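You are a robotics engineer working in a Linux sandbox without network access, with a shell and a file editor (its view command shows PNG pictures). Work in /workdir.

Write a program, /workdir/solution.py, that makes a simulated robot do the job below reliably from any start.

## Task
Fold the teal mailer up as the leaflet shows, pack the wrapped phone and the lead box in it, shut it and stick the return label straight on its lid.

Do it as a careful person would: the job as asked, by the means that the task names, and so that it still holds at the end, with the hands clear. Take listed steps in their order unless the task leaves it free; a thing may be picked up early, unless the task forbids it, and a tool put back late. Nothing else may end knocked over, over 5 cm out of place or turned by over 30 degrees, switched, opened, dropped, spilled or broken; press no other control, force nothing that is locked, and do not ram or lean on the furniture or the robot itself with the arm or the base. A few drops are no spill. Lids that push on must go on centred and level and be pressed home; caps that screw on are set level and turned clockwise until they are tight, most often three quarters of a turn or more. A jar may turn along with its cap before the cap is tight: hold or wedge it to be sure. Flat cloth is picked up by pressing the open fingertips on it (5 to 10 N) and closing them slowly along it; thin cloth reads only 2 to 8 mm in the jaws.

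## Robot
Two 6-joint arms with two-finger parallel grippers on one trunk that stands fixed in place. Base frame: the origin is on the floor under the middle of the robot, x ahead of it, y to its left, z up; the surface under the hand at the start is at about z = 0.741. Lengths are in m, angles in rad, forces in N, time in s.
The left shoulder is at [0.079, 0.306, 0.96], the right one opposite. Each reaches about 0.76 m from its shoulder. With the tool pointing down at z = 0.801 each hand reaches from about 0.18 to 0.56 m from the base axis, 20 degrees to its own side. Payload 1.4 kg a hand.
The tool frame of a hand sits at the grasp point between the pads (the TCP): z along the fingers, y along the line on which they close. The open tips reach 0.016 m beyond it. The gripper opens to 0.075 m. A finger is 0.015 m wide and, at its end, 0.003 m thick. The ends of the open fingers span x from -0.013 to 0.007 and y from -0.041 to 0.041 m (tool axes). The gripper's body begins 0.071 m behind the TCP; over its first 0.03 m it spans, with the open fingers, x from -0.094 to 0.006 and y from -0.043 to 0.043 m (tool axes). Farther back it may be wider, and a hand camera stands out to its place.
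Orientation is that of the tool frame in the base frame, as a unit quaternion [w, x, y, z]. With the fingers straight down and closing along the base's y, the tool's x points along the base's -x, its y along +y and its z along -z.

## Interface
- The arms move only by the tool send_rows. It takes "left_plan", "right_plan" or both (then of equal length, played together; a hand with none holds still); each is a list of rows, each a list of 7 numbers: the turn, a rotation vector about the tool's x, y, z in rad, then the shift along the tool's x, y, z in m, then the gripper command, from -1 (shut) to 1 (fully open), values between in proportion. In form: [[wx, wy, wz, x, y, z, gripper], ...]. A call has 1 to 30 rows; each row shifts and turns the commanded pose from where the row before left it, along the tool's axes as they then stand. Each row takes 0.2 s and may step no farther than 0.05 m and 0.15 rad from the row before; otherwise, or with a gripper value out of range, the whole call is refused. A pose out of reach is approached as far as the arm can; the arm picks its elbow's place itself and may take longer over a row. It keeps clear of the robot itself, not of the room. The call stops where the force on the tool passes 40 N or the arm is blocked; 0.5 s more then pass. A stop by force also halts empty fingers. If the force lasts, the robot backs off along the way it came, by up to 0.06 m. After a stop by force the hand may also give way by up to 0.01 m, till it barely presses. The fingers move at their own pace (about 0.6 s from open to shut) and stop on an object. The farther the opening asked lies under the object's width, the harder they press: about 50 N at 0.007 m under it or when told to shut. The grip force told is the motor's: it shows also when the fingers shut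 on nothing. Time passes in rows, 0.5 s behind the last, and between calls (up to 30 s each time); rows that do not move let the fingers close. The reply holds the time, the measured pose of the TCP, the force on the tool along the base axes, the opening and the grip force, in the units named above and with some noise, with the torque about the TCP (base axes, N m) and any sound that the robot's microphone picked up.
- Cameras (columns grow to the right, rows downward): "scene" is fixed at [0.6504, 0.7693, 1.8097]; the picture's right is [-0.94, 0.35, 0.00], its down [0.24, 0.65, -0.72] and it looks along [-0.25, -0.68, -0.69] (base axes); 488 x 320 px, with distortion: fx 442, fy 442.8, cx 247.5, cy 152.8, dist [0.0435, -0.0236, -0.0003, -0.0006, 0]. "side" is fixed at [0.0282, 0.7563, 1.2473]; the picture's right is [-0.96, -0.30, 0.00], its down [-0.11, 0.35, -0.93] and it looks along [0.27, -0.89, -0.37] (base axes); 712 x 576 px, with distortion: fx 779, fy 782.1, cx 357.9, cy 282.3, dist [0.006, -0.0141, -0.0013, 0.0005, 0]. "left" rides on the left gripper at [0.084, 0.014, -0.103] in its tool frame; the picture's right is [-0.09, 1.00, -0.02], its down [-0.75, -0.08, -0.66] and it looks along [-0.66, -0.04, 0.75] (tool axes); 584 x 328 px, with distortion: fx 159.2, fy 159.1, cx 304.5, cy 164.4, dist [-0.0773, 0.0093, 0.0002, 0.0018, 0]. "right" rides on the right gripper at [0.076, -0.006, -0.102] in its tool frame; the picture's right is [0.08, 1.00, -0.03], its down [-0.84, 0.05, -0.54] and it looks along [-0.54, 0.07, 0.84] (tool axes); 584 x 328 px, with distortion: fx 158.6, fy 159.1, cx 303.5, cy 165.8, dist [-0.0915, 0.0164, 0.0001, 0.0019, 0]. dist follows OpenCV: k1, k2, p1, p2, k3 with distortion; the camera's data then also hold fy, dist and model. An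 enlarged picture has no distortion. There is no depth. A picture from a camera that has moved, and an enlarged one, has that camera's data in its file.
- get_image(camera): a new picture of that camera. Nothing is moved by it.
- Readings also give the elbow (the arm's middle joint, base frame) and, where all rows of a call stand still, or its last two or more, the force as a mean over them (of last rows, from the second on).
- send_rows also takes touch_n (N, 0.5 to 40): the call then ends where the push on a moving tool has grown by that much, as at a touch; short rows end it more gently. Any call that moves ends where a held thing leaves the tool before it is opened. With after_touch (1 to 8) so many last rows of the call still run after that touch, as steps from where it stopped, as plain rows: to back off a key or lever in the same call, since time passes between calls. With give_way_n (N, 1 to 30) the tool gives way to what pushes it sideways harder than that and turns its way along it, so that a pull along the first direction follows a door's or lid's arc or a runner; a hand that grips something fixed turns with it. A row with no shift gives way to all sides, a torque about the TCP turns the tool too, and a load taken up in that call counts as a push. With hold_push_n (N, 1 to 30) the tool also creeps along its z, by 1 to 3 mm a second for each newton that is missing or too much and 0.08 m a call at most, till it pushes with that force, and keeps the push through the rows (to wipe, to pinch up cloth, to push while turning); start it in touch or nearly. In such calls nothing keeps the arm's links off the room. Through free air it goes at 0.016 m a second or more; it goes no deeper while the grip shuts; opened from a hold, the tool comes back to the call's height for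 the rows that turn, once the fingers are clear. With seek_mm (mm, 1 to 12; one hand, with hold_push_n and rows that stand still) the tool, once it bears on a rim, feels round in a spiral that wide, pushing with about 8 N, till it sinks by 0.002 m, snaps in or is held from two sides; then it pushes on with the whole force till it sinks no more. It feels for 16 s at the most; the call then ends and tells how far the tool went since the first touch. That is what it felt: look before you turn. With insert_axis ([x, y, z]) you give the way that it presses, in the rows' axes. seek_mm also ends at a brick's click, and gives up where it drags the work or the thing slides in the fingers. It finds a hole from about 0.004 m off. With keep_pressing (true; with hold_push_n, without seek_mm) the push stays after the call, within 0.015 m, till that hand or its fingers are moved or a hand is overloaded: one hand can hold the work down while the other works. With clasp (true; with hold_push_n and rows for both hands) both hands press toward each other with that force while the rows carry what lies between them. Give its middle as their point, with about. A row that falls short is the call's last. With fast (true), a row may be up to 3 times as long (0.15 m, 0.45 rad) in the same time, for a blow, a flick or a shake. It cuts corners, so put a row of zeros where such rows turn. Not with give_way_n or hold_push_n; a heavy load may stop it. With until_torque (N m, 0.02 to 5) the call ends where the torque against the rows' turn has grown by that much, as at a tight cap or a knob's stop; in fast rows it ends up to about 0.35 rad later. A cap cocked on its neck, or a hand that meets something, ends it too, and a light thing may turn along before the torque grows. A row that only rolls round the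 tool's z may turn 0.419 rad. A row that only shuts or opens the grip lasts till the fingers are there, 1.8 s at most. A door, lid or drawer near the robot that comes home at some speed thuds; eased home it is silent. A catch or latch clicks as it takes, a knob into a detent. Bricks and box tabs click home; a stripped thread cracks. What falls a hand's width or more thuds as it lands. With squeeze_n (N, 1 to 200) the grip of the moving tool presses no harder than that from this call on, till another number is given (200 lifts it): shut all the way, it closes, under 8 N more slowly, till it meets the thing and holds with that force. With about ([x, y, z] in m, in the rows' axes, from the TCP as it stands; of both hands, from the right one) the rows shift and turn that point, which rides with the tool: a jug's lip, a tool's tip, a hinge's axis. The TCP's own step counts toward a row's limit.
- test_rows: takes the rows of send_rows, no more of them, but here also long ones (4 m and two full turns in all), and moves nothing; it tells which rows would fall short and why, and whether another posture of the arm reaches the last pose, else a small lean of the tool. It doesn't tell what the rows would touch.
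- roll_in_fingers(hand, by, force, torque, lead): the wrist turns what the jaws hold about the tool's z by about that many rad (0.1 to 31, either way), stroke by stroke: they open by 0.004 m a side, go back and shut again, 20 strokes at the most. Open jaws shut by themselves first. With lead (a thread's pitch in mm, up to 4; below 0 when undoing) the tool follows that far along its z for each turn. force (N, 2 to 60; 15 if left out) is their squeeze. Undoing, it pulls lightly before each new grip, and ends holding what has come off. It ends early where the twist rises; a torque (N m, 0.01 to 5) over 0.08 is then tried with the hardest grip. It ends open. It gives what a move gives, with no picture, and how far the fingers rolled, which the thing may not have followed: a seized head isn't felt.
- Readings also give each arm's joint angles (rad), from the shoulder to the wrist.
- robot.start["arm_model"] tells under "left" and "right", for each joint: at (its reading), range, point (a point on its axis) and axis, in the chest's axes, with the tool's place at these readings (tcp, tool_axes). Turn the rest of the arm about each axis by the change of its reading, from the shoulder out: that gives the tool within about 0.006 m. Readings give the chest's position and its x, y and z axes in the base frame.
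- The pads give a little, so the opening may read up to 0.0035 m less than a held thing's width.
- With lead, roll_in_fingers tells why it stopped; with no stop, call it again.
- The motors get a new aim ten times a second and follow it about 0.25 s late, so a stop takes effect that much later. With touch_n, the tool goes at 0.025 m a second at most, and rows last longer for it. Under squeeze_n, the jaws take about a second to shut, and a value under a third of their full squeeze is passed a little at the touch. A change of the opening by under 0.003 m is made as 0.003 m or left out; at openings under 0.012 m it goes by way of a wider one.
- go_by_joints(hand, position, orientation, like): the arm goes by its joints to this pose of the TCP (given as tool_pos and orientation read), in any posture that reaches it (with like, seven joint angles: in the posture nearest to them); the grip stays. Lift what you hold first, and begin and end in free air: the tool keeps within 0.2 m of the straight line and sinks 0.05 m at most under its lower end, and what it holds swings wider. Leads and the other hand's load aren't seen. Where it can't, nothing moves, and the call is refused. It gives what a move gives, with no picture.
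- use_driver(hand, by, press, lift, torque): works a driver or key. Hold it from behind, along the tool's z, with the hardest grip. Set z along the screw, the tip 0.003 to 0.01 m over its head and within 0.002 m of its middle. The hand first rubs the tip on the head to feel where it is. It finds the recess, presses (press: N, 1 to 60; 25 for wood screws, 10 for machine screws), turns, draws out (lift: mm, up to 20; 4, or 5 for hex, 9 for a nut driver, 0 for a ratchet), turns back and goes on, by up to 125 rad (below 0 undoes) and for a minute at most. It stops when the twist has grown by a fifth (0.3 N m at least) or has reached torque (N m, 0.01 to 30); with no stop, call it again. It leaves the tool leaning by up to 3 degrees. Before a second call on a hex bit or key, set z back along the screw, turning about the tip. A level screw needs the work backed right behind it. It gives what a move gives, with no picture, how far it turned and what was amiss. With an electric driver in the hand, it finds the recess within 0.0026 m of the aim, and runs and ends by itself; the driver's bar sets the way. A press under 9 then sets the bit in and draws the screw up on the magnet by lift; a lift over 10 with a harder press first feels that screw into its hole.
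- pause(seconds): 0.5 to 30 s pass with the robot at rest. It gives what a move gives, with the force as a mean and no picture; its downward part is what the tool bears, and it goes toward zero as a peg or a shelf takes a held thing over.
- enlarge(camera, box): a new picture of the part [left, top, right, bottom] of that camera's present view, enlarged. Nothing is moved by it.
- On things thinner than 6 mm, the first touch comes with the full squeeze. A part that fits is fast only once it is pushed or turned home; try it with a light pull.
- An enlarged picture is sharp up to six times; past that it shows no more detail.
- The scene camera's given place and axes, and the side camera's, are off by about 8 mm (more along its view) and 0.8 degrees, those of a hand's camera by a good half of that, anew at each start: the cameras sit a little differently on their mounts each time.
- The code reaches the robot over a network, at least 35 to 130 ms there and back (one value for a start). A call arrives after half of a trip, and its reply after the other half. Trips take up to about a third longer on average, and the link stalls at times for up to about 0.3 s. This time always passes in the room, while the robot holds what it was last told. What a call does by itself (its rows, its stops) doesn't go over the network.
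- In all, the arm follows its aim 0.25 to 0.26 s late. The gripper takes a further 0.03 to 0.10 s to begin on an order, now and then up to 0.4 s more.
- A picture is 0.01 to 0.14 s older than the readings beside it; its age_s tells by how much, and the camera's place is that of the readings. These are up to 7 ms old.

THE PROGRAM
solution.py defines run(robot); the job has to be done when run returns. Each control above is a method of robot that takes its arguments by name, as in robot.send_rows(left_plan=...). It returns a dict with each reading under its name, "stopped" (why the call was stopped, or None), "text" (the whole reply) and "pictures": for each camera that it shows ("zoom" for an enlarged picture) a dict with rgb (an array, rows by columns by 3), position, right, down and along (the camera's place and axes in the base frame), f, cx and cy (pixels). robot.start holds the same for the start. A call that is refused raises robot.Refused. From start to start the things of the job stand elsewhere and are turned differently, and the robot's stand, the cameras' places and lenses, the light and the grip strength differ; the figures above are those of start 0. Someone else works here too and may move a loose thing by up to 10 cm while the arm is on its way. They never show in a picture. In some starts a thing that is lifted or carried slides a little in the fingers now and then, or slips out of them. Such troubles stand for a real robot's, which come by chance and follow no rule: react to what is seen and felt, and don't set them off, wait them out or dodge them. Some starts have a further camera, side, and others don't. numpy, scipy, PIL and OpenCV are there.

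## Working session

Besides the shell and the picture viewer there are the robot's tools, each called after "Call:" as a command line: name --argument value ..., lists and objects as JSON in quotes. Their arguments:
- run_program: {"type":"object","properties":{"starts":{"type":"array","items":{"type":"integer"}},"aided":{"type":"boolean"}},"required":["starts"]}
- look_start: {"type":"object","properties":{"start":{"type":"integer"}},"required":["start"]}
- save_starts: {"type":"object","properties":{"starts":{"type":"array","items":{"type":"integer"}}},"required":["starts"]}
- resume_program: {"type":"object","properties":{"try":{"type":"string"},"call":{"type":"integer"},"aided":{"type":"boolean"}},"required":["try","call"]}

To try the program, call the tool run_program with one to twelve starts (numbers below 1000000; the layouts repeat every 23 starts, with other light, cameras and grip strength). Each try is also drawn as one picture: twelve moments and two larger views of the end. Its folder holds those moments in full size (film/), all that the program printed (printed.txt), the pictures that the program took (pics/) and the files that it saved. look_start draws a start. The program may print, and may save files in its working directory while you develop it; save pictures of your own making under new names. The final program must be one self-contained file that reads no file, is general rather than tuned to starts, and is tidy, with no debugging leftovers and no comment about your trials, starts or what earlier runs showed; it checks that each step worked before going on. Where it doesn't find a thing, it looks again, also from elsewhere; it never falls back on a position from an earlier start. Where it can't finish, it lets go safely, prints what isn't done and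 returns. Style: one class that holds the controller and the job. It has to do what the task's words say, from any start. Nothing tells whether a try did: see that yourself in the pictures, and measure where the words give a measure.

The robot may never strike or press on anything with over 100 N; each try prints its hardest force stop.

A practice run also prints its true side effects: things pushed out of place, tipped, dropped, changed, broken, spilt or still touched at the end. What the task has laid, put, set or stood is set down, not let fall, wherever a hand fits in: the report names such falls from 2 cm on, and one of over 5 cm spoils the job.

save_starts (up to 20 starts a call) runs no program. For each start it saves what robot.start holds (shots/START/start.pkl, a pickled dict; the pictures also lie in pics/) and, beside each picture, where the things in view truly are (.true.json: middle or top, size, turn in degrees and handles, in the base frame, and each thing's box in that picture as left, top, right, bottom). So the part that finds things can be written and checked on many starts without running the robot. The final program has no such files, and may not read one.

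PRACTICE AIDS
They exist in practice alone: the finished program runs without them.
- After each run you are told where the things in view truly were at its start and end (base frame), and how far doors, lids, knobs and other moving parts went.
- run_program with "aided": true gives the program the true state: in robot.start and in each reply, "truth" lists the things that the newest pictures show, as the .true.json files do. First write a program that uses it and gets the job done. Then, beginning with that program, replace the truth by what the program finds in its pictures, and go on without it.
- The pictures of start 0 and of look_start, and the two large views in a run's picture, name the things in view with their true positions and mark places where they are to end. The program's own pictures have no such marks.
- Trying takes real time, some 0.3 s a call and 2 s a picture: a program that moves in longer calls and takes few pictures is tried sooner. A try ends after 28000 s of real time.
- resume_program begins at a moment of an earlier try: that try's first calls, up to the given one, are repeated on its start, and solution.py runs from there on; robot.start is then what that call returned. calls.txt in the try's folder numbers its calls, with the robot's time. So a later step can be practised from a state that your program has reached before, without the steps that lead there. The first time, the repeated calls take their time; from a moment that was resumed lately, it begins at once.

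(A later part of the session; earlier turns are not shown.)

Call:
run_program --starts '[301,317,323,324,325,326,327,328,329,330,331,332]'

```text
start 301: the program ran to its end; ended at 1244 s after 737 calls; force stops 0; side effects: none; picture: runs/149_start301/film.png
truly, at the start (base frame, m): teal mailer middle [0.339, -0.069, 0.731], turned -99.0 degrees; wrapped phone middle [0.61, 0.136, 0.739], turned 76.0 degrees; teal mailer inside top [0.343, -0.069, 0.732], turned -99.0 degrees; lead box middle [0.505, 0.141, 0.74], turned -33.0 degrees; return label middle [0.472, -0.371, 0.805], turned -109.0 degrees; teal mailer right outer wall middle [0.32, -0.187, 0.731], turned to -0.0 degrees (shut 90.0, open 0.0); teal mailer right front ear middle [0.238, -0.167, 0.731], turned to -0.0 degrees (shut 90.0, open 0.0); teal mailer right wall top middle [0.315, -0.218, 0.731], turned to 0.0 degrees (shut 90.0, open 0.0); teal mailer front wall middle [0.255, -0.055, 0.731], turned to 0.0 degrees (shut 90.0, open 0.0); teal mailer right inner wall middle [0.31, -0.249, 0.731], turned to 0.0 degrees (shut 90.0, open 0.0); teal mailer right back ear middle [0.403, -0.194, 0.731], turned to 0.0 degrees (shut 90.0, open 0.0); teal mailer back wall middle [0.423, -0.082, 0.731], turned to -0.0 degrees (shut 90.0, open 0.0); teal mailer right lid wing middle [0.491, -0.199, 0.731], turned to 0.0 degrees (shut 90.0, open 0.0); teal mailer left outer wall middle [0.358, 0.05, 0.731], turned to -0.0 degrees (shut 90.0, open 0.0); teal mailer left front ear middle [0.274, 0.056, 0.731], turned to -0.0 degrees (shut 90.0, open 0.0); teal mailer lid middle [0.505, -0.096, 0.731], turned to -0.0 degrees (shut 90.0, open 0.0)
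truly, at the end (base frame, m): teal mailer middle [0.433, 0.077, 0.731], turned -90.0 degrees; wrapped phone middle [0.439, 0.077, 0.74], turned 91.0 degrees; teal mailer inside top [0.437, 0.077, 0.732], turned -90.0 degrees; lead box middle [0.434, 0.08, 0.759], turned -91.0 degrees; return label middle [0.436, 0.055, 0.788], turned -90.0 degrees; teal mailer left wall top middle [0.434, 0.166, 0.789], turned to 94.6 degrees (shut 90.0, open 0.0); teal mailer left front ear middle [0.402, 0.166, 0.759], turned to 89.5 degrees (shut 90.0, open 0.0); teal mailer right wall top middle [0.433, -0.012, 0.789], turned to 88.4 degrees (shut 90.0, open 0.0); teal mailer right front ear middle [0.401, -0.012, 0.759], turned to 89.5 degrees (shut 90.0, open 0.0); teal mailer left outer wall middle [0.434, 0.168, 0.76], turned to 89.6 degrees (shut 90.0, open 0.0); teal mailer left lid wing middle [0.433, 0.16, 0.765], turned to 89.3 degrees (shut 90.0, open 0.0); teal mailer left inner wall middle [0.434, 0.163, 0.76], turned to 84.7 degrees (shut 90.0, open 0.0); teal mailer right outer wall middle [0.433, -0.014, 0.76], turned to 89.6 degrees (shut 90.0, open 0.0); teal mailer right lid wing middle [0.433, -0.006, 0.765], turned to 88.3 degrees (shut 90.0, open 0.0); teal mailer right inner wall middle [0.433, -0.009, 0.761], turned to 91.6 degrees (shut 90.0, open 0.0); teal mailer left back ear middle [0.465, 0.165, 0.758], turned to 89.5 degrees (shut 90.0, open 0.0)
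truly, parts that move: teal mailer right outer wall turns from 90 (shut) to 0 (open) degrees: -0 at the start, -0 to 90.5 on the way, 89.6 at the end; teal mailer right front ear turns from 90 (shut) to 0 (open) degrees: -0 at the start, -20.7 to 153.1 on the way, 89.5 at the end; teal mailer right wall top turns from 90 (shut) to 0 (open) degrees: 0 at the start, 0 to 103.6 on the way, 88.4 at the end; teal mailer front wall turns from 90 (shut) to 0 (open) degrees: 0 at the start, 0 to 146.7 on the way, 89.4 at the end; teal mailer right inner wall turns from 90 (shut) to 0 (open) degrees: 0 at the start, 0 to 106.2 on the way, 91.6 at the end; teal mailer right back ear turns from 90 (shut) to 0 (open) degrees: 0 at the start, -9.6 to 149.2 on the way, 89.5 at the end; teal mailer back wall turns from 90 (shut) to 0 (open) degrees: -0 at the start, -0.1 to 151.1 on the way, 90.7 at the end; teal mailer right lid wing turns from 90 (shut) to 0 (open) degrees: 0 at the start, -4.8 to 157.2 on the way, 88.3 at the end
The mailer is folded, packed, shut and labelled.

start 317: the program ran to its end; ended at 1331 s after 828 calls; force stops 0; side effects: none; picture: runs/149_start317/film.png
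truly, at the start (base frame, m): teal mailer middle [0.338, -0.105, 0.734], turned -84.0 degrees; wrapped phone middle [0.634, 0.13, 0.741], turned 22.0 degrees; teal mailer inside top [0.342, -0.104, 0.735], turned -84.0 degrees; lead box middle [0.483, 0.156, 0.743], turned -136.0 degrees; return label middle [0.488, -0.373, 0.808], turned -86.0 degrees; teal mailer left inner wall middle [0.318, 0.076, 0.734], turned to 0.0 degrees (shut 90.0, open 0.0); teal mailer left wall top middle [0.321, 0.046, 0.734], turned to 0.0 degrees (shut 90.0, open 0.0); teal mailer left outer wall middle [0.324, 0.015, 0.734], turned to -0.0 degrees (shut 90.0, open 0.0); teal mailer left back ear middle [0.408, 0.017, 0.734], turned to 0.0 degrees (shut 90.0, open 0.0); teal mailer left front ear middle [0.242, -0.001, 0.734], turned to -0.0 degrees (shut 90.0, open 0.0); teal mailer right outer wall middle [0.351, -0.224, 0.734], turned to -0.0 degrees (shut 90.0, open 0.0); teal mailer right wall top middle [0.354, -0.255, 0.734], turned to 0.0 degrees (shut 90.0, open 0.0); teal mailer right front ear middle [0.267, -0.226, 0.734], turned to -0.0 degrees (shut 90.0, open 0.0); teal mailer right inner wall middle [0.358, -0.286, 0.734], turned to 0.0 degrees (shut 90.0, open 0.0); teal mailer right back ear middle [0.433, -0.208, 0.734], turned to 0.0 degrees (shut 90.0, open 0.0); teal mailer front wall middle [0.254, -0.114, 0.734], turned to 0.0 degrees (shut 90.0, open 0.0)
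truly, at the end (base frame, m): teal mailer middle [0.426, 0.066, 0.734], turned -90.0 degrees; wrapped phone middle [0.423, 0.063, 0.743], turned 90.0 degrees; teal mailer inside top [0.43, 0.066, 0.735], turned -90.0 degrees; lead box middle [0.423, 0.061, 0.762], turned -92.0 degrees; return label middle [0.422, 0.045, 0.791], turned -91.0 degrees; teal mailer right wall top middle [0.425, -0.023, 0.792], turned to 88.6 degrees (shut 90.0, open 0.0); teal mailer left wall top middle [0.427, 0.155, 0.792], turned to 89.1 degrees (shut 90.0, open 0.0); teal mailer left front ear middle [0.395, 0.155, 0.761], turned to 89.5 degrees (shut 90.0, open 0.0); teal mailer right front ear middle [0.394, -0.022, 0.761], turned to 89.5 degrees (shut 90.0, open 0.0); teal mailer left outer wall middle [0.427, 0.157, 0.763], turned to 89.6 degrees (shut 90.0, open 0.0); teal mailer right outer wall middle [0.425, -0.025, 0.763], turned to 89.6 degrees (shut 90.0, open 0.0); teal mailer right lid wing middle [0.425, -0.017, 0.768], turned to 88.4 degrees (shut 90.0, open 0.0); teal mailer left lid wing middle [0.426, 0.148, 0.768], turned to 91.8 degrees (shut 90.0, open 0.0); teal mailer left inner wall middle [0.427, 0.152, 0.763], turned to 90.6 degrees (shut 90.0, open 0.0); teal mailer right inner wall middle [0.425, -0.02, 0.763], turned to 91.2 degrees (shut 90.0, open 0.0); teal mailer right back ear middle [0.456, -0.023, 0.761], turned to 89.5 degrees (shut 90.0, open 0.0)
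truly, parts that move: teal mailer left inner wall turns from 90 (shut) to 0 (open) degrees: 0 at the start, 0 to 107.6 on the way, 90.6 at the end; teal mailer left wall top turns from 90 (shut) to 0 (open) degrees: 0 at the start, 0 to 103.5 on the way, 89.1 at the end; teal mailer left outer wall turns from 90 (shut) to 0 (open) degrees: -0 at the start, -0 to 90.4 on the way, 89.6 at the end; teal mailer left back ear turns from 90 (shut) to 0 (open) degrees: 0 at the start, -18.6 to 155.4 on the way, 89.5 at the end; teal mailer left front ear turns from 90 (shut) to 0 (open) degrees: -0 at the start, -27.5 to 149.8 on the way, 89.5 at the end; teal mailer right outer wall turns from 90 (shut) to 0 (open) degrees: -0 at the start, -0 to 90.4 on the way, 89.6 at the end; teal mailer right wall top turns from 90 (shut) to 0 (open) degrees: 0 at the start, 0 to 102.9 on the way, 88.6 at the end; teal mailer right front ear turns from 90 (shut) to 0 (open) degrees: -0 at the start, -27.5 to 155.5 on the way, 89.5 at the end
The mailer is folded, packed, shut and labelled.

start 323: the program ran to its end; ended at 1245 s after 705 calls; force stops 0; side effects: none; picture: runs/149_start323/film.png
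truly, at the start (base frame, m): teal mailer middle [0.42, -0.058, 0.734], turned -49.0 degrees; wrapped phone middle [0.592, 0.211, 0.743], turned -107.0 degrees; teal mailer inside top [0.423, -0.055, 0.735], turned -49.0 degrees; lead box middle [0.364, 0.282, 0.744], turned 158.0 degrees; return label middle [0.577, -0.269, 0.808], turned -122.0 degrees; teal mailer front wall middle [0.356, -0.113, 0.734], turned to -0.0 degrees (shut 90.0, open 0.0); teal mailer left front ear middle [0.283, -0.027, 0.734], turned to 0.0 degrees (shut 90.0, open 0.0); teal mailer right front ear middle [0.431, -0.198, 0.734], turned to -0.0 degrees (shut 90.0, open 0.0); teal mailer left outer wall middle [0.342, 0.033, 0.734], turned to 0.0 degrees (shut 90.0, open 0.0); teal mailer left wall top middle [0.321, 0.057, 0.734], turned to -0.0 degrees (shut 90.0, open 0.0); teal mailer left inner wall middle [0.301, 0.08, 0.734], turned to -0.0 degrees (shut 90.0, open 0.0); teal mailer right outer wall middle [0.499, -0.148, 0.734], turned to -0.0 degrees (shut 90.0, open 0.0); teal mailer back wall middle [0.485, -0.002, 0.734], turned to -0.0 degrees (shut 90.0, open 0.0); teal mailer right wall top middle [0.519, -0.172, 0.734], turned to -0.0 degrees (shut 90.0, open 0.0); teal mailer left back ear middle [0.409, 0.082, 0.734], turned to 0.0 degrees (shut 90.0, open 0.0); teal mailer right inner wall middle [0.539, -0.195, 0.734], turned to -0.0 degrees (shut 90.0, open 0.0)
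truly, at the end (base frame, m): teal mailer middle [0.422, 0.108, 0.734], turned -94.0 degrees; wrapped phone middle [0.435, 0.111, 0.743], turned -93.0 degrees; teal mailer inside top [0.426, 0.108, 0.735], turned -94.0 degrees; lead box middle [0.43, 0.113, 0.763], turned 85.0 degrees; return label middle [0.425, 0.086, 0.791], turned -93.0 degrees; teal mailer right wall top middle [0.415, 0.02, 0.792], turned to 88.0 degrees (shut 90.0, open 0.0); teal mailer left wall top middle [0.428, 0.197, 0.792], turned to 89.9 degrees (shut 90.0, open 0.0); teal mailer left front ear middle [0.397, 0.199, 0.762], turned to 89.5 degrees (shut 90.0, open 0.0); teal mailer right front ear middle [0.383, 0.022, 0.762], turned to 89.5 degrees (shut 90.0, open 0.0); teal mailer left outer wall middle [0.429, 0.199, 0.763], turned to 89.6 degrees (shut 90.0, open 0.0); teal mailer right outer wall middle [0.415, 0.018, 0.763], turned to 89.6 degrees (shut 90.0, open 0.0); teal mailer left lid wing middle [0.428, 0.191, 0.768], turned to 88.8 degrees (shut 90.0, open 0.0); teal mailer left inner wall middle [0.428, 0.194, 0.764], turned to 90.1 degrees (shut 90.0, open 0.0); teal mailer right lid wing middle [0.415, 0.027, 0.768], turned to 91.4 degrees (shut 90.0, open 0.0); teal mailer right inner wall middle [0.415, 0.022, 0.764], turned to 91.9 degrees (shut 90.0, open 0.0); teal mailer right back ear middle [0.446, 0.018, 0.761], turned to 89.5 degrees (shut 90.0, open 0.0)
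truly, parts that move: teal mailer front wall turns from 90 (shut) to 0 (open) degrees: -0 at the start, -0 to 145.6 on the way, 89.4 at the end; teal mailer left front ear turns from 90 (shut) to 0 (open) degrees: 0 at the start, -17.3 to 154.8 on the way, 89.5 at the end; teal mailer right front ear turns from 90 (shut) to 0 (open) degrees: -0 at the start, -17.3 to 152.7 on the way, 89.5 at the end; teal mailer left outer wall turns from 90 (shut) to 0 (open) degrees: 0 at the start, 0 to 90.4 on the way, 89.6 at the end; teal mailer left wall top turns from 90 (shut) to 0 (open) degrees: -0 at the start, -0 to 102.5 on the way, 89.9 at the end; teal mailer left inner wall turns from 90 (shut) to 0 (open) degrees: -0 at the start, -0 to 108.2 on the way, 90.1 at the end; teal mailer right outer wall turns from 90 (shut) to 0 (open) degrees: -0 at the start, -0 to 90.4 on the way, 89.6 at the end; teal mailer back wall turns from 90 (shut) to 0 (open) degrees: -0 at the start, -0 to 150.9 on the way, 90.7 at the end
The mailer is folded, packed, shut and labelled.

start 324: the program ran to its end; ended at 1190 s after 728 calls; force stops 0; side effects: none; picture: runs/149_start324/film.png
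truly, at the start (base frame, m): teal mailer middle [0.339, -0.069, 0.731], turned -99.0 degrees; wrapped phone middle [0.61, 0.136, 0.739], turned 76.0 degrees; teal mailer inside top [0.343, -0.07, 0.732], turned -99.0 degrees; lead box middle [0.505, 0.141, 0.74], turned -33.0 degrees; return label middle [0.472, -0.371, 0.805], turned -109.0 degrees; teal mailer right back ear middle [0.403, -0.194, 0.731], turned to 0.0 degrees (shut 90.0, open 0.0); teal mailer right inner wall middle [0.31, -0.249, 0.731], turned to 0.0 degrees (shut 90.0, open 0.0); teal mailer right wall top middle [0.315, -0.218, 0.731], turned to 0.0 degrees (shut 90.0, open 0.0); teal mailer right outer wall middle [0.32, -0.187, 0.731], turned to -0.0 degrees (shut 90.0, open 0.0); teal mailer right lid wing middle [0.491, -0.199, 0.731], turned to 0.0 degrees (shut 90.0, open 0.0); label feeder middle [0.508, -0.383, 0.768], turned -109.0 degrees; teal mailer right front ear middle [0.238, -0.167, 0.731], turned to -0.0 degrees (shut 90.0, open 0.0); teal mailer back wall middle [0.423, -0.082, 0.731], turned to -0.0 degrees (shut 90.0, open 0.0); teal mailer lid middle [0.505, -0.096, 0.731], turned to -0.0 degrees (shut 90.0, open 0.0); blue wide plug middle [0.394, -0.461, 0.735], turned -173.0 degrees; teal mailer front wall middle [0.255, -0.055, 0.731], turned to 0.0 degrees (shut 90.0, open 0.0)
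truly, at the end (base frame, m): teal mailer middle [0.432, 0.076, 0.731], turned -90.0 degrees; wrapped phone middle [0.457, 0.069, 0.74], turned 90.0 degrees; teal mailer inside top [0.436, 0.076, 0.732], turned -90.0 degrees; lead box middle [0.449, 0.07, 0.759], turned -91.0 degrees; return label middle [0.434, 0.058, 0.789], turned -90.0 degrees; teal mailer left wall top middle [0.432, 0.165, 0.789], turned to 90.0 degrees (shut 90.0, open 0.0); teal mailer right wall top middle [0.431, -0.013, 0.789], turned to 88.9 degrees (shut 90.0, open 0.0); teal mailer left front ear middle [0.401, 0.165, 0.759], turned to 89.5 degrees (shut 90.0, open 0.0); teal mailer right front ear middle [0.4, -0.012, 0.759], turned to 89.5 degrees (shut 90.0, open 0.0); teal mailer left outer wall middle [0.432, 0.167, 0.76], turned to 89.6 degrees (shut 90.0, open 0.0); teal mailer left lid wing middle [0.432, 0.159, 0.765], turned to 88.6 degrees (shut 90.0, open 0.0); teal mailer left inner wall middle [0.432, 0.162, 0.761], turned to 89.9 degrees (shut 90.0, open 0.0); teal mailer right outer wall middle [0.431, -0.015, 0.76], turned to 89.6 degrees (shut 90.0, open 0.0); teal mailer right lid wing middle [0.431, -0.005, 0.765], turned to 92.7 degrees (shut 90.0, open 0.0); teal mailer right inner wall middle [0.431, -0.01, 0.761], turned to 91.0 degrees (shut 90.0, open 0.0); teal mailer left back ear middle [0.463, 0.165, 0.758], turned to 89.5 degrees (shut 90.0, open 0.0)
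truly, parts that move: teal mailer right back ear turns from 90 (shut) to 0 (open) degrees: 0 at the start, -8.3 to 152.4 on the way, 89.5 at the end; teal mailer right inner wall turns from 90 (shut) to 0 (open) degrees: 0 at the start, 0 to 108.2 on the way, 91 at the end; teal mailer right wall top turns from 90 (shut) to 0 (open) degrees: 0 at the start, 0 to 103 on the way, 88.9 at the end; teal mailer right outer wall turns from 90 (shut) to 0 (open) degrees: -0 at the start, -0 to 90.4 on the way, 89.6 at the end; teal mailer right lid wing turns from 90 (shut) to 0 (open) degrees: 0 at the start, -3.5 to 163 on the way, 92.7 at the end; teal mailer right front ear turns from 90 (shut) to 0 (open) degrees: -0 at the start, -18.7 to 151.5 on the way, 89.5 at the end; teal mailer back wall turns from 90 (shut) to 0 (open) degrees: -0 at the start, -0 to 150.8 on the way, 90.7 at the end; teal mailer lid turns from 90 (shut) to 0 (open) degrees: -0 at the start, -9.1 to 91.5 on the way, 91.5 at the end
The mailer is folded, packed, shut and labelled.

start 325: the program ran to its end; ended at 1240 s after 754 calls; force stops 0; side effects: none; picture: runs/149_start325/film.png
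truly, at the start (base frame, m): teal mailer middle [0.32, -0.077, 0.74], turned -74.0 degrees; wrapped phone middle [0.576, 0.203, 0.747], turned 28.0 degrees; teal mailer inside top [0.324, -0.076, 0.741], turned -74.0 degrees; lead box middle [0.429, 0.212, 0.749], turned -87.0 degrees; return label middle [0.403, -0.345, 0.814], turned -67.0 degrees; teal mailer left wall top middle [0.279, 0.068, 0.74], turned to 0.0 degrees (shut 90.0, open 0.0); teal mailer left inner wall middle [0.27, 0.098, 0.74], turned to 0.0 degrees (shut 90.0, open 0.0); teal mailer left outer wall middle [0.287, 0.038, 0.74], turned to -0.0 degrees (shut 90.0, open 0.0); teal mailer left front ear middle [0.209, 0.009, 0.74], turned to -0.0 degrees (shut 90.0, open 0.0); teal mailer left back ear middle [0.369, 0.055, 0.74], turned to 0.0 degrees (shut 90.0, open 0.0); teal mailer front wall middle [0.239, -0.1, 0.74], turned to 0.0 degrees (shut 90.0, open 0.0); teal mailer right outer wall middle [0.353, -0.192, 0.74], turned to -0.0 degrees (shut 90.0, open 0.0); teal mailer right front ear middle [0.271, -0.209, 0.74], turned to -0.0 degrees (shut 90.0, open 0.0); teal mailer right wall top middle [0.362, -0.222, 0.74], turned to 0.0 degrees (shut 90.0, open 0.0); teal mailer back wall middle [0.402, -0.054, 0.74], turned to -0.0 degrees (shut 90.0, open 0.0); teal mailer right back ear middle [0.432, -0.163, 0.74], turned to 0.0 degrees (shut 90.0, open 0.0)
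truly, at the end (base frame, m): teal mailer middle [0.423, 0.094, 0.74], turned -93.0 degrees; wrapped phone middle [0.43, 0.097, 0.749], turned 86.0 degrees; teal mailer inside top [0.427, 0.094, 0.741], turned -93.0 degrees; lead box middle [0.426, 0.098, 0.768], turned -94.0 degrees; return label middle [0.425, 0.071, 0.797], turned -92.0 degrees; teal mailer right wall top middle [0.419, 0.005, 0.798], turned to 88.0 degrees (shut 90.0, open 0.0); teal mailer left wall top middle [0.427, 0.183, 0.798], turned to 88.2 degrees (shut 90.0, open 0.0); teal mailer left front ear middle [0.396, 0.184, 0.767], turned to 89.5 degrees (shut 90.0, open 0.0); teal mailer right front ear middle [0.388, 0.007, 0.767], turned to 89.5 degrees (shut 90.0, open 0.0); teal mailer right outer wall middle [0.419, 0.003, 0.769], turned to 89.6 degrees (shut 90.0, open 0.0); teal mailer left outer wall middle [0.427, 0.185, 0.769], turned to 89.6 degrees (shut 90.0, open 0.0); teal mailer left lid wing middle [0.427, 0.177, 0.774], turned to 88.8 degrees (shut 90.0, open 0.0); teal mailer right lid wing middle [0.419, 0.012, 0.774], turned to 91.9 degrees (shut 90.0, open 0.0); teal mailer right inner wall middle [0.42, 0.008, 0.769], turned to 92.0 degrees (shut 90.0, open 0.0); teal mailer left inner wall middle [0.427, 0.18, 0.769], turned to 91.9 degrees (shut 90.0, open 0.0); teal mailer right back ear middle [0.45, 0.004, 0.767], turned to 89.5 degrees (shut 90.0, open 0.0)
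truly, parts that move: teal mailer left wall top turns from 90 (shut) to 0 (open) degrees: 0 at the start, 0 to 102.6 on the way, 88.2 at the end; teal mailer left inner wall turns from 90 (shut) to 0 (open) degrees: 0 at the start, 0 to 109.3 on the way, 91.9 at the end; teal mailer left outer wall turns from 90 (shut) to 0 (open) degrees: -0 at the start, -0 to 90.4 on the way, 89.6 at the end; teal mailer left front ear turns from 90 (shut) to 0 (open) degrees: -0 at the start, -22.9 to 150.9 on the way, 89.5 at the end; teal mailer left back ear turns from 90 (shut) to 0 (open) degrees: 0 at the start, -18.8 to 149.1 on the way, 89.5 at the end; teal mailer front wall turns from 90 (shut) to 0 (open) degrees: 0 at the start, 0 to 147.5 on the way, 89.4 at the end; teal mailer right outer wall turns from 90 (shut) to 0 (open) degrees: -0 at the start, -0 to 90.5 on the way, 89.6 at the end; teal mailer right front ear turns from 90 (shut) to 0 (open) degrees: -0 at the start, -22.9 to 153.7 on the way, 89.5 at the end
The mailer is folded, packed, shut and labelled.

start 326: the program ran to its end; ended at 1366 s after 777 calls; force stops 0; side effects: none; picture: runs/149_start326/film.png
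truly, at the start (base frame, m): teal mailer middle [0.435, -0.017, 0.735], turned -128.0 degrees; wrapped phone middle [0.63, 0.184, 0.742], turned 178.0 degrees; teal mailer inside top [0.438, -0.019, 0.736], turned -128.0 degrees; lead box middle [0.507, 0.249, 0.743], turned -175.0 degrees; return label middle [0.609, -0.317, 0.809], turned -79.0 degrees; teal mailer right wall top middle [0.342, -0.136, 0.735], turned to 0.0 degrees (shut 90.0, open 0.0); teal mailer right front ear middle [0.3, -0.055, 0.735], turned to -0.0 degrees (shut 90.0, open 0.0); teal mailer right outer wall middle [0.361, -0.111, 0.735], turned to -0.0 degrees (shut 90.0, open 0.0); teal mailer right inner wall middle [0.323, -0.16, 0.735], turned to 0.0 degrees (shut 90.0, open 0.0); teal mailer right back ear middle [0.431, -0.157, 0.735], turned to 0.0 degrees (shut 90.0, open 0.0); teal mailer front wall middle [0.368, 0.035, 0.735], turned to 0.0 degrees (shut 90.0, open 0.0); teal mailer back wall middle [0.502, -0.069, 0.735], turned to -0.0 degrees (shut 90.0, open 0.0); teal mailer right lid wing middle [0.505, -0.204, 0.735], turned to 0.0 degrees (shut 90.0, open 0.0); teal mailer left front ear middle [0.439, 0.124, 0.735], turned to -0.0 degrees (shut 90.0, open 0.0); teal mailer lid middle [0.568, -0.121, 0.735], turned to -0.0 degrees (shut 90.0, open 0.0); teal mailer left outer wall middle [0.509, 0.078, 0.735], turned to -0.0 degrees (shut 90.0, open 0.0)
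truly, at the end (base frame, m): teal mailer middle [0.428, 0.109, 0.735], turned -90.0 degrees; wrapped phone middle [0.434, 0.104, 0.744], turned -92.0 degrees; teal mailer inside top [0.432, 0.109, 0.736], turned -90.0 degrees; lead box middle [0.433, 0.102, 0.762], turned -94.0 degrees; return label middle [0.434, 0.09, 0.792], turned -89.0 degrees; teal mailer left wall top middle [0.429, 0.197, 0.793], turned to 89.1 degrees (shut 90.0, open 0.0); teal mailer right wall top middle [0.428, 0.02, 0.793], turned to 88.4 degrees (shut 90.0, open 0.0); teal mailer left front ear middle [0.397, 0.197, 0.762], turned to 89.5 degrees (shut 90.0, open 0.0); teal mailer right front ear middle [0.396, 0.02, 0.762], turned to 89.5 degrees (shut 90.0, open 0.0); teal mailer left outer wall middle [0.429, 0.2, 0.764], turned to 89.6 degrees (shut 90.0, open 0.0); teal mailer right outer wall middle [0.428, 0.018, 0.764], turned to 89.6 degrees (shut 90.0, open 0.0); teal mailer left lid wing middle [0.428, 0.191, 0.769], turned to 89.3 degrees (shut 90.0, open 0.0); teal mailer left inner wall middle [0.429, 0.195, 0.764], turned to 90.8 degrees (shut 90.0, open 0.0); teal mailer right lid wing middle [0.428, 0.026, 0.769], turned to 90.4 degrees (shut 90.0, open 0.0); teal mailer right inner wall middle [0.428, 0.022, 0.764], turned to 91.5 degrees (shut 90.0, open 0.0); teal mailer left back ear middle [0.46, 0.197, 0.762], turned to 89.5 degrees (shut 90.0, open 0.0)
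truly, parts that move: teal mailer right wall top turns from 90 (shut) to 0 (open) degrees: 0 at the start, 0 to 100.9 on the way, 88.4 at the end; teal mailer right front ear turns from 90 (shut) to 0 (open) degrees: -0 at the start, -20.4 to 148.5 on the way, 89.5 at the end; teal mailer right outer wall turns from 90 (shut) to 0 (open) degrees: -0 at the start, -0 to 90.4 on the way, 89.6 at the end; teal mailer right inner wall turns from 90 (shut) to 0 (open) degrees: 0 at the start, 0 to 107.3 on the way, 91.5 at the end; teal mailer right back ear turns from 90 (shut) to 0 (open) degrees: 0 at the start, -7.9 to 153.1 on the way, 89.5 at the end; teal mailer front wall turns from 90 (shut) to 0 (open) degrees: 0 at the start, 0 to 146.7 on the way, 89.4 at the end; teal mailer back wall turns from 90 (shut) to 0 (open) degrees: -0 at the start, -0 to 150.6 on the way, 90.7 at the end; teal mailer right lid wing turns from 90 (shut) to 0 (open) degrees: 0 at the start, -3.6 to 158.5 on the way, 90.4 at the end
The mailer is folded, packed, shut and labelled.

start 327: the program ran to its end; ended at 1384 s after 797 calls; force stops 0; side effects: none; picture: runs/149_start327/film.png
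truly, at the start (base frame, m): teal mailer middle [0.491, 0.044, 0.747], turned -100.0 degrees; wrapped phone middle [0.649, 0.201, 0.756], turned -59.0 degrees; teal mailer inside top [0.495, 0.043, 0.748], turned -100.0 degrees; lead box middle [0.503, 0.232, 0.758], turned 179.0 degrees; return label middle [0.56, -0.257, 0.821], turned -119.0 degrees; teal mailer right front ear middle [0.39, -0.053, 0.748], turned to -0.0 degrees (shut 90.0, open 0.0); teal mailer right inner wall middle [0.46, -0.135, 0.747], turned to -0.0 degrees (shut 90.0, open 0.0); teal mailer right wall top middle [0.465, -0.105, 0.747], turned to -0.0 degrees (shut 90.0, open 0.0); teal mailer right outer wall middle [0.471, -0.074, 0.747], turned to -0.0 degrees (shut 90.0, open 0.0); teal mailer front wall middle [0.408, 0.058, 0.747], turned to 0.0 degrees (shut 90.0, open 0.0); teal mailer right back ear middle [0.554, -0.082, 0.747], turned to 0.0 degrees (shut 90.0, open 0.0); teal mailer back wall middle [0.575, 0.029, 0.747], turned to -0.0 degrees (shut 90.0, open 0.0); teal mailer left front ear middle [0.428, 0.17, 0.747], turned to -0.0 degrees (shut 90.0, open 0.0); label feeder middle [0.593, -0.275, 0.784], turned -119.0 degrees; green wide plug middle [0.3, -0.436, 0.751], turned -175.0 degrees; teal mailer right lid wing middle [0.641, -0.088, 0.748], turned to 0.0 degrees (shut 90.0, open 0.0)
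truly, at the end (base frame, m): teal mailer middle [0.427, 0.106, 0.747], turned -92.0 degrees; wrapped phone middle [0.432, 0.113, 0.757], turned -92.0 degrees; teal mailer inside top [0.431, 0.105, 0.748], turned -92.0 degrees; lead box middle [0.429, 0.113, 0.775], turned 89.0 degrees; return label middle [0.428, 0.087, 0.805], turned -91.0 degrees; teal mailer left wall top middle [0.431, 0.194, 0.805], turned to 88.9 degrees (shut 90.0, open 0.0); teal mailer right wall top middle [0.423, 0.017, 0.806], turned to 87.9 degrees (shut 90.0, open 0.0); teal mailer left front ear middle [0.4, 0.195, 0.775], turned to 89.5 degrees (shut 90.0, open 0.0); teal mailer right front ear middle [0.392, 0.018, 0.775], turned to 89.5 degrees (shut 90.0, open 0.0); teal mailer left outer wall middle [0.431, 0.196, 0.777], turned to 89.6 degrees (shut 90.0, open 0.0); teal mailer right outer wall middle [0.423, 0.015, 0.777], turned to 89.6 degrees (shut 90.0, open 0.0); teal mailer right lid wing middle [0.423, 0.023, 0.782], turned to 89.3 degrees (shut 90.0, open 0.0); teal mailer left inner wall middle [0.431, 0.192, 0.777], turned to 91.0 degrees (shut 90.0, open 0.0); teal mailer left lid wing middle [0.43, 0.187, 0.782], turned to 93.2 degrees (shut 90.0, open 0.0); teal mailer right inner wall middle [0.424, 0.02, 0.777], turned to 91.7 degrees (shut 90.0, open 0.0); teal mailer right back ear middle [0.454, 0.016, 0.774], turned to 89.5 degrees (shut 90.0, open 0.0)
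truly, parts that move: teal mailer right front ear turns from 90 (shut) to 0 (open) degrees: -0 at the start, -14.6 to 150.2 on the way, 89.5 at the end; teal mailer right inner wall turns from 90 (shut) to 0 (open) degrees: -0 at the start, -0 to 107.5 on the way, 91.7 at the end; teal mailer right wall top turns from 90 (shut) to 0 (open) degrees: -0 at the start, -0 to 103 on the way, 87.9 at the end; teal mailer right outer wall turns from 90 (shut) to 0 (open) degrees: -0 at the start, -0 to 90.4 on the way, 89.6 at the end; teal mailer front wall turns from 90 (shut) to 0 (open) degrees: 0 at the start, 0 to 145 on the way, 89.4 at the end; teal mailer right back ear turns from 90 (shut) to 0 (open) degrees: 0 at the start, -6.3 to 153.6 on the way, 89.5 at the end; teal mailer back wall turns from 90 (shut) to 0 (open) degrees: -0 at the start, -0.1 to 146.8 on the way, 90.7 at the end; teal mailer left front ear turns from 90 (shut) to 0 (open) degrees: -0 at the start, -14.6 to 154.7 on the way, 89.5 at the end
The mailer is folded, packed, shut and labelled.

start 328: the program ran to its end; ended at 1251 s after 727 calls; force stops 0; side effects: none; picture: runs/149_start328/film.png
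truly, at the start (base frame, m): teal mailer middle [0.282, -0.002, 0.741], turned -67.0 degrees; wrapped phone middle [0.457, 0.21, 0.749], turned -155.0 degrees; teal mailer inside top [0.285, -0.001, 0.742], turned -67.0 degrees; lead box middle [0.293, 0.234, 0.75], turned -77.0 degrees; return label middle [0.497, -0.329, 0.815], turned -93.0 degrees; teal mailer left back ear middle [0.315, 0.134, 0.741], turned to 0.0 degrees (shut 90.0, open 0.0); teal mailer right inner wall middle [0.352, -0.17, 0.741], turned to -0.0 degrees (shut 90.0, open 0.0); teal mailer right wall top middle [0.34, -0.142, 0.741], turned to -0.0 degrees (shut 90.0, open 0.0); teal mailer right outer wall middle [0.328, -0.113, 0.741], turned to -0.0 degrees (shut 90.0, open 0.0); teal mailer left outer wall middle [0.235, 0.108, 0.741], turned to 0.0 degrees (shut 90.0, open 0.0); teal mailer left wall top middle [0.223, 0.137, 0.741], turned to 0.0 degrees (shut 90.0, open 0.0); teal mailer back wall middle [0.36, 0.031, 0.741], turned to -0.0 degrees (shut 90.0, open 0.0); teal mailer left lid wing middle [0.398, 0.16, 0.741], turned to -0.0 degrees (shut 90.0, open 0.0); teal mailer left inner wall middle [0.211, 0.166, 0.741], turned to 0.0 degrees (shut 90.0, open 0.0); teal mailer right back ear middle [0.402, -0.074, 0.741], turned to -0.0 degrees (shut 90.0, open 0.0); teal mailer right front ear middle [0.249, -0.139, 0.741], turned to -0.0 degrees (shut 90.0, open 0.0)
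truly, at the end (base frame, m): teal mailer middle [0.424, 0.076, 0.74], turned -94.0 degrees; wrapped phone middle [0.43, 0.079, 0.75], turned -95.0 degrees; teal mailer inside top [0.428, 0.076, 0.741], turned -94.0 degrees; lead box middle [0.428, 0.079, 0.769], turned -95.0 degrees; return label middle [0.426, 0.053, 0.798], turned -93.0 degrees; teal mailer right wall top middle [0.419, -0.012, 0.799], turned to 87.8 degrees (shut 90.0, open 0.0); teal mailer left wall top middle [0.43, 0.165, 0.799], turned to 88.4 degrees (shut 90.0, open 0.0); teal mailer right front ear middle [0.387, -0.01, 0.768], turned to 89.5 degrees (shut 90.0, open 0.0); teal mailer left front ear middle [0.398, 0.167, 0.768], turned to 89.5 degrees (shut 90.0, open 0.0); teal mailer right outer wall middle [0.418, -0.015, 0.77], turned to 89.6 degrees (shut 90.0, open 0.0); teal mailer right lid wing middle [0.418, -0.007, 0.775], turned to 88.3 degrees (shut 90.0, open 0.0); teal mailer right inner wall middle [0.419, -0.01, 0.77], turned to 92.1 degrees (shut 90.0, open 0.0); teal mailer left outer wall middle [0.43, 0.167, 0.77], turned to 89.6 degrees (shut 90.0, open 0.0); teal mailer left lid wing middle [0.429, 0.159, 0.775], turned to 88.7 degrees (shut 90.0, open 0.0); teal mailer left inner wall middle [0.429, 0.162, 0.77], turned to 91.5 degrees (shut 90.0, open 0.0); teal mailer right back ear middle [0.449, -0.014, 0.768], turned to 89.5 degrees (shut 90.0, open 0.0)
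truly, parts that move: teal mailer left back ear turns from 90 (shut) to 0 (open) degrees: 0 at the start, -20.5 to 152.7 on the way, 89.5 at the end; teal mailer right inner wall turns from 90 (shut) to 0 (open) degrees: -0 at the start, -0 to 105.9 on the way, 92.1 at the end; teal mailer right wall top turns from 90 (shut) to 0 (open) degrees: -0 at the start, -0 to 102.8 on the way, 87.8 at the end; teal mailer right outer wall turns from 90 (shut) to 0 (open) degrees: -0 at the start, -0 to 90.4 on the way, 89.6 at the end; teal mailer left outer wall turns from 90 (shut) to 0 (open) degrees: 0 at the start, 0 to 90.4 on the way, 89.6 at the end; teal mailer left wall top turns from 90 (shut) to 0 (open) degrees: 0 at the start, 0 to 103.2 on the way, 88.4 at the end; teal mailer back wall turns from 90 (shut) to 0 (open) degrees: -0 at the start, -0 to 151.2 on the way, 90.7 at the end; teal mailer left lid wing turns from 90 (shut) to 0 (open) degrees: -0 at the start, -28.6 to 155.9 on the way, 88.7 at the end
The mailer is folded, packed, shut and labelled.

start 329: the program ran to its end; ended at 1370 s after 815 calls; force stops 0; side effects: none; picture: runs/149_start329/film.png
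truly, at the start (base frame, m): teal mailer middle [0.333, 0.009, 0.749], turned -100.0 degrees; wrapped phone middle [0.435, 0.205, 0.758], turned -160.0 degrees; teal mailer inside top [0.336, 0.008, 0.75], turned -100.0 degrees; lead box middle [0.236, 0.217, 0.757], turned -21.0 degrees; return label middle [0.515, -0.289, 0.823], turned -116.0 degrees; teal mailer right wall top middle [0.306, -0.14, 0.749], turned to -0.0 degrees (shut 90.0, open 0.0); teal mailer right outer wall middle [0.312, -0.109, 0.749], turned to -0.0 degrees (shut 90.0, open 0.0); teal mailer right inner wall middle [0.301, -0.171, 0.749], turned to -0.0 degrees (shut 90.0, open 0.0); teal mailer right front ear middle [0.231, -0.088, 0.749], turned to -0.0 degrees (shut 90.0, open 0.0); teal mailer right back ear middle [0.395, -0.117, 0.749], turned to 0.0 degrees (shut 90.0, open 0.0); teal mailer left front ear middle [0.27, 0.134, 0.749], turned to -0.0 degrees (shut 90.0, open 0.0); teal mailer left wall top middle [0.359, 0.158, 0.749], turned to -0.0 degrees (shut 90.0, open 0.0); teal mailer left inner wall middle [0.364, 0.188, 0.749], turned to 0.0 degrees (shut 90.0, open 0.0); teal mailer left outer wall middle [0.353, 0.127, 0.749], turned to -0.0 degrees (shut 90.0, open 0.0); teal mailer front wall middle [0.249, 0.023, 0.749], turned to -0.0 degrees (shut 90.0, open 0.0); teal mailer back wall middle [0.416, -0.006, 0.749], turned to 0.0 degrees (shut 90.0, open 0.0)
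truly, at the end (base frame, m): teal mailer middle [0.425, 0.103, 0.749], turned -90.0 degrees; wrapped phone middle [0.435, 0.103, 0.758], turned -91.0 degrees; teal mailer inside top [0.429, 0.103, 0.75], turned -90.0 degrees; lead box middle [0.431, 0.102, 0.776], turned -93.0 degrees; return label middle [0.426, 0.083, 0.806], turned -90.0 degrees; teal mailer right wall top middle [0.425, 0.014, 0.807], turned to 95.0 degrees (shut 90.0, open 0.0); teal mailer left wall top middle [0.425, 0.192, 0.807], turned to 88.0 degrees (shut 90.0, open 0.0); teal mailer right front ear middle [0.393, 0.015, 0.776], turned to 89.5 degrees (shut 90.0, open 0.0); teal mailer left front ear middle [0.394, 0.192, 0.776], turned to 89.5 degrees (shut 90.0, open 0.0); teal mailer right outer wall middle [0.425, 0.012, 0.778], turned to 89.6 degrees (shut 90.0, open 0.0); teal mailer left outer wall middle [0.425, 0.194, 0.778], turned to 89.6 degrees (shut 90.0, open 0.0); teal mailer right lid wing middle [0.425, 0.022, 0.783], turned to 94.1 degrees (shut 90.0, open 0.0); teal mailer right inner wall middle [0.425, 0.017, 0.778], turned to 84.3 degrees (shut 90.0, open 0.0); teal mailer left lid wing middle [0.425, 0.186, 0.783], turned to 89.0 degrees (shut 90.0, open 0.0); teal mailer left inner wall middle [0.425, 0.189, 0.778], turned to 91.7 degrees (shut 90.0, open 0.0); teal mailer right back ear middle [0.456, 0.014, 0.776], turned to 89.5 degrees (shut 90.0, open 0.0)
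truly, parts that move: teal mailer right wall top turns from 90 (shut) to 0 (open) degrees: -0 at the start, -0 to 101.4 on the way, 95 at the end; teal mailer right outer wall turns from 90 (shut) to 0 (open) degrees: -0 at the start, -0.2 to 90.4 on the way, 89.6 at the end; teal mailer right inner wall turns from 90 (shut) to 0 (open) degrees: -0 at the start, -0 to 105.7 on the way, 84.3 at the end; teal mailer right front ear turns from 90 (shut) to 0 (open) degrees: -0 at the start, -18.8 to 148.9 on the way, 89.5 at the end; teal mailer right back ear turns from 90 (shut) to 0 (open) degrees: 0 at the start, -7.8 to 153.8 on the way, 89.5 at the end; teal mailer left front ear turns from 90 (shut) to 0 (open) degrees: -0 at the start, -18.8 to 152.7 on the way, 89.5 at the end; teal mailer left wall top turns from 90 (shut) to 0 (open) degrees: -0 at the start, -0 to 102.9 on the way, 88 at the end; teal mailer left inner wall turns from 90 (shut) to 0 (open) degrees: 0 at the start, 0 to 99.4 on the way, 91.7 at the end
The mailer is folded, packed, shut and labelled.

start 330: the program ran to its end; ended at 1150 s after 682 calls; force stops 0; side effects: none; picture: runs/149_start330/film.png
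truly, at the start (base frame, m): teal mailer middle [0.427, 0.056, 0.742], turned -88.0 degrees; wrapped phone middle [0.575, 0.261, 0.75], turned -164.0 degrees; teal mailer inside top [0.431, 0.056, 0.743], turned -88.0 degrees; lead box middle [0.397, 0.365, 0.751], turned -67.0 degrees; return label middle [0.566, -0.202, 0.816], turned -99.0 degrees; teal mailer right front ear middle [0.348, -0.06, 0.742], turned to -0.0 degrees (shut 90.0, open 0.0); teal mailer front wall middle [0.343, 0.053, 0.742], turned to 0.0 degrees (shut 90.0, open 0.0); teal mailer right outer wall middle [0.432, -0.064, 0.742], turned to -0.0 degrees (shut 90.0, open 0.0); teal mailer right wall top middle [0.433, -0.095, 0.742], turned to 0.0 degrees (shut 90.0, open 0.0); teal mailer right inner wall middle [0.434, -0.126, 0.742], turned to 0.0 degrees (shut 90.0, open 0.0); teal mailer left front ear middle [0.34, 0.166, 0.742], turned to -0.0 degrees (shut 90.0, open 0.0); teal mailer right back ear middle [0.515, -0.054, 0.742], turned to 0.0 degrees (shut 90.0, open 0.0); green wide plug middle [0.307, -0.332, 0.746], turned -171.0 degrees; teal mailer back wall middle [0.512, 0.059, 0.742], turned to -0.0 degrees (shut 90.0, open 0.0); teal mailer left outer wall middle [0.423, 0.176, 0.742], turned to -0.0 degrees (shut 90.0, open 0.0); green small plug middle [0.368, -0.353, 0.745], turned 176.0 degrees
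truly, at the end (base frame, m): teal mailer middle [0.42, 0.109, 0.742], turned -92.0 degrees; wrapped phone middle [0.426, 0.102, 0.752], turned -93.0 degrees; teal mailer inside top [0.424, 0.109, 0.743], turned -92.0 degrees; lead box middle [0.421, 0.101, 0.77], turned -94.0 degrees; return label middle [0.422, 0.089, 0.799], turned -92.0 degrees; teal mailer left wall top middle [0.424, 0.197, 0.8], turned to 88.4 degrees (shut 90.0, open 0.0); teal mailer right wall top middle [0.417, 0.02, 0.8], turned to 88.0 degrees (shut 90.0, open 0.0); teal mailer left front ear middle [0.392, 0.199, 0.77], turned to 89.5 degrees (shut 90.0, open 0.0); teal mailer right front ear middle [0.385, 0.022, 0.77], turned to 89.5 degrees (shut 90.0, open 0.0); teal mailer left outer wall middle [0.424, 0.2, 0.771], turned to 89.6 degrees (shut 90.0, open 0.0); teal mailer right outer wall middle [0.416, 0.018, 0.771], turned to 89.6 degrees (shut 90.0, open 0.0); teal mailer right lid wing middle [0.416, 0.026, 0.776], turned to 88.2 degrees (shut 90.0, open 0.0); teal mailer left lid wing middle [0.423, 0.191, 0.776], turned to 91.3 degrees (shut 90.0, open 0.0); teal mailer left inner wall middle [0.424, 0.195, 0.772], turned to 91.6 degrees (shut 90.0, open 0.0); teal mailer right inner wall middle [0.417, 0.023, 0.772], turned to 92.0 degrees (shut 90.0, open 0.0); teal mailer left back ear middle [0.455, 0.196, 0.769], turned to 89.5 degrees (shut 90.0, open 0.0)
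truly, parts that move: teal mailer right front ear turns from 90 (shut) to 0 (open) degrees: -0 at the start, -20.5 to 152.4 on the way, 89.5 at the end; teal mailer front wall turns from 90 (shut) to 0 (open) degrees: 0 at the start, 0 to 146.7 on the way, 89.4 at the end; teal mailer right outer wall turns from 90 (shut) to 0 (open) degrees: -0 at the start, -0 to 90.4 on the way, 89.6 at the end; teal mailer right wall top turns from 90 (shut) to 0 (open) degrees: 0 at the start, 0 to 100.7 on the way, 88 at the end; teal mailer right inner wall turns from 90 (shut) to 0 (open) degrees: 0 at the start, 0 to 108.2 on the way, 92 at the end; teal mailer left front ear turns from 90 (shut) to 0 (open) degrees: -0 at the start, -20.5 to 149.9 on the way, 89.5 at the end; teal mailer right back ear turns from 90 (shut) to 0 (open) degrees: 0 at the start, -6.6 to 150.1 on the way, 89.5 at the end; teal mailer back wall turns from 90 (shut) to 0 (open) degrees: -0 at the start, -0.1 to 147.1 on the way, 90.7 at the end
The mailer is folded, packed, shut and labelled.

start 331: the program ran to its end; ended at 1248 s after 724 calls; force stops 0; side effects: none; picture: runs/149_start331/film.png
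truly, at the start (base frame, m): teal mailer middle [0.28, -0.035, 0.745], turned -114.0 degrees; wrapped phone middle [0.454, 0.212, 0.752], turned -122.0 degrees; teal mailer inside top [0.284, -0.037, 0.746], turned -114.0 degrees; lead box middle [0.306, 0.288, 0.754], turned -31.0 degrees; return label middle [0.339, -0.304, 0.819], turned -105.0 degrees; teal mailer left wall top middle [0.342, 0.103, 0.745], turned to 0.0 degrees (shut 90.0, open 0.0); teal mailer left inner wall middle [0.354, 0.131, 0.745], turned to 0.0 degrees (shut 90.0, open 0.0); teal mailer left outer wall middle [0.329, 0.074, 0.745], turned to -0.0 degrees (shut 90.0, open 0.0); teal mailer left front ear middle [0.25, 0.102, 0.745], turned to -0.0 degrees (shut 90.0, open 0.0); teal mailer left back ear middle [0.402, 0.034, 0.745], turned to 0.0 degrees (shut 90.0, open 0.0); teal mailer right back ear middle [0.31, -0.173, 0.745], turned to 0.0 degrees (shut 90.0, open 0.0); teal mailer back wall middle [0.358, -0.07, 0.745], turned to -0.0 degrees (shut 90.0, open 0.0); teal mailer right outer wall middle [0.231, -0.145, 0.745], turned to -0.0 degrees (shut 90.0, open 0.0); teal mailer front wall middle [0.203, -0.001, 0.745], turned to 0.0 degrees (shut 90.0, open 0.0); teal mailer right wall top middle [0.218, -0.174, 0.745], turned to 0.0 degrees (shut 90.0, open 0.0); teal mailer right lid wing middle [0.393, -0.2, 0.745], turned to 0.0 degrees (shut 90.0, open 0.0)
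truly, at the end (base frame, m): teal mailer middle [0.421, 0.098, 0.745], turned -94.0 degrees; wrapped phone middle [0.434, 0.096, 0.754], turned -94.0 degrees; teal mailer inside top [0.425, 0.098, 0.746], turned -94.0 degrees; lead box middle [0.432, 0.099, 0.772], turned -94.0 degrees; return label middle [0.421, 0.083, 0.802], turned -95.0 degrees; teal mailer left wall top middle [0.428, 0.187, 0.803], turned to 88.6 degrees (shut 90.0, open 0.0); teal mailer right wall top middle [0.414, 0.01, 0.803], turned to 95.5 degrees (shut 90.0, open 0.0); teal mailer left front ear middle [0.397, 0.189, 0.772], turned to 89.5 degrees (shut 90.0, open 0.0); teal mailer right front ear middle [0.383, 0.012, 0.772], turned to 89.5 degrees (shut 90.0, open 0.0); teal mailer left outer wall middle [0.429, 0.189, 0.774], turned to 89.6 degrees (shut 90.0, open 0.0); teal mailer left lid wing middle [0.427, 0.18, 0.779], turned to 91.3 degrees (shut 90.0, open 0.0); teal mailer left inner wall middle [0.428, 0.184, 0.774], turned to 91.3 degrees (shut 90.0, open 0.0); teal mailer right outer wall middle [0.414, 0.007, 0.774], turned to 89.6 degrees (shut 90.0, open 0.0); teal mailer right lid wing middle [0.415, 0.016, 0.779], turned to 89.2 degrees (shut 90.0, open 0.0); teal mailer right inner wall middle [0.415, 0.012, 0.774], turned to 83.7 degrees (shut 90.0, open 0.0); teal mailer left back ear middle [0.459, 0.184, 0.772], turned to 89.5 degrees (shut 90.0, open 0.0)
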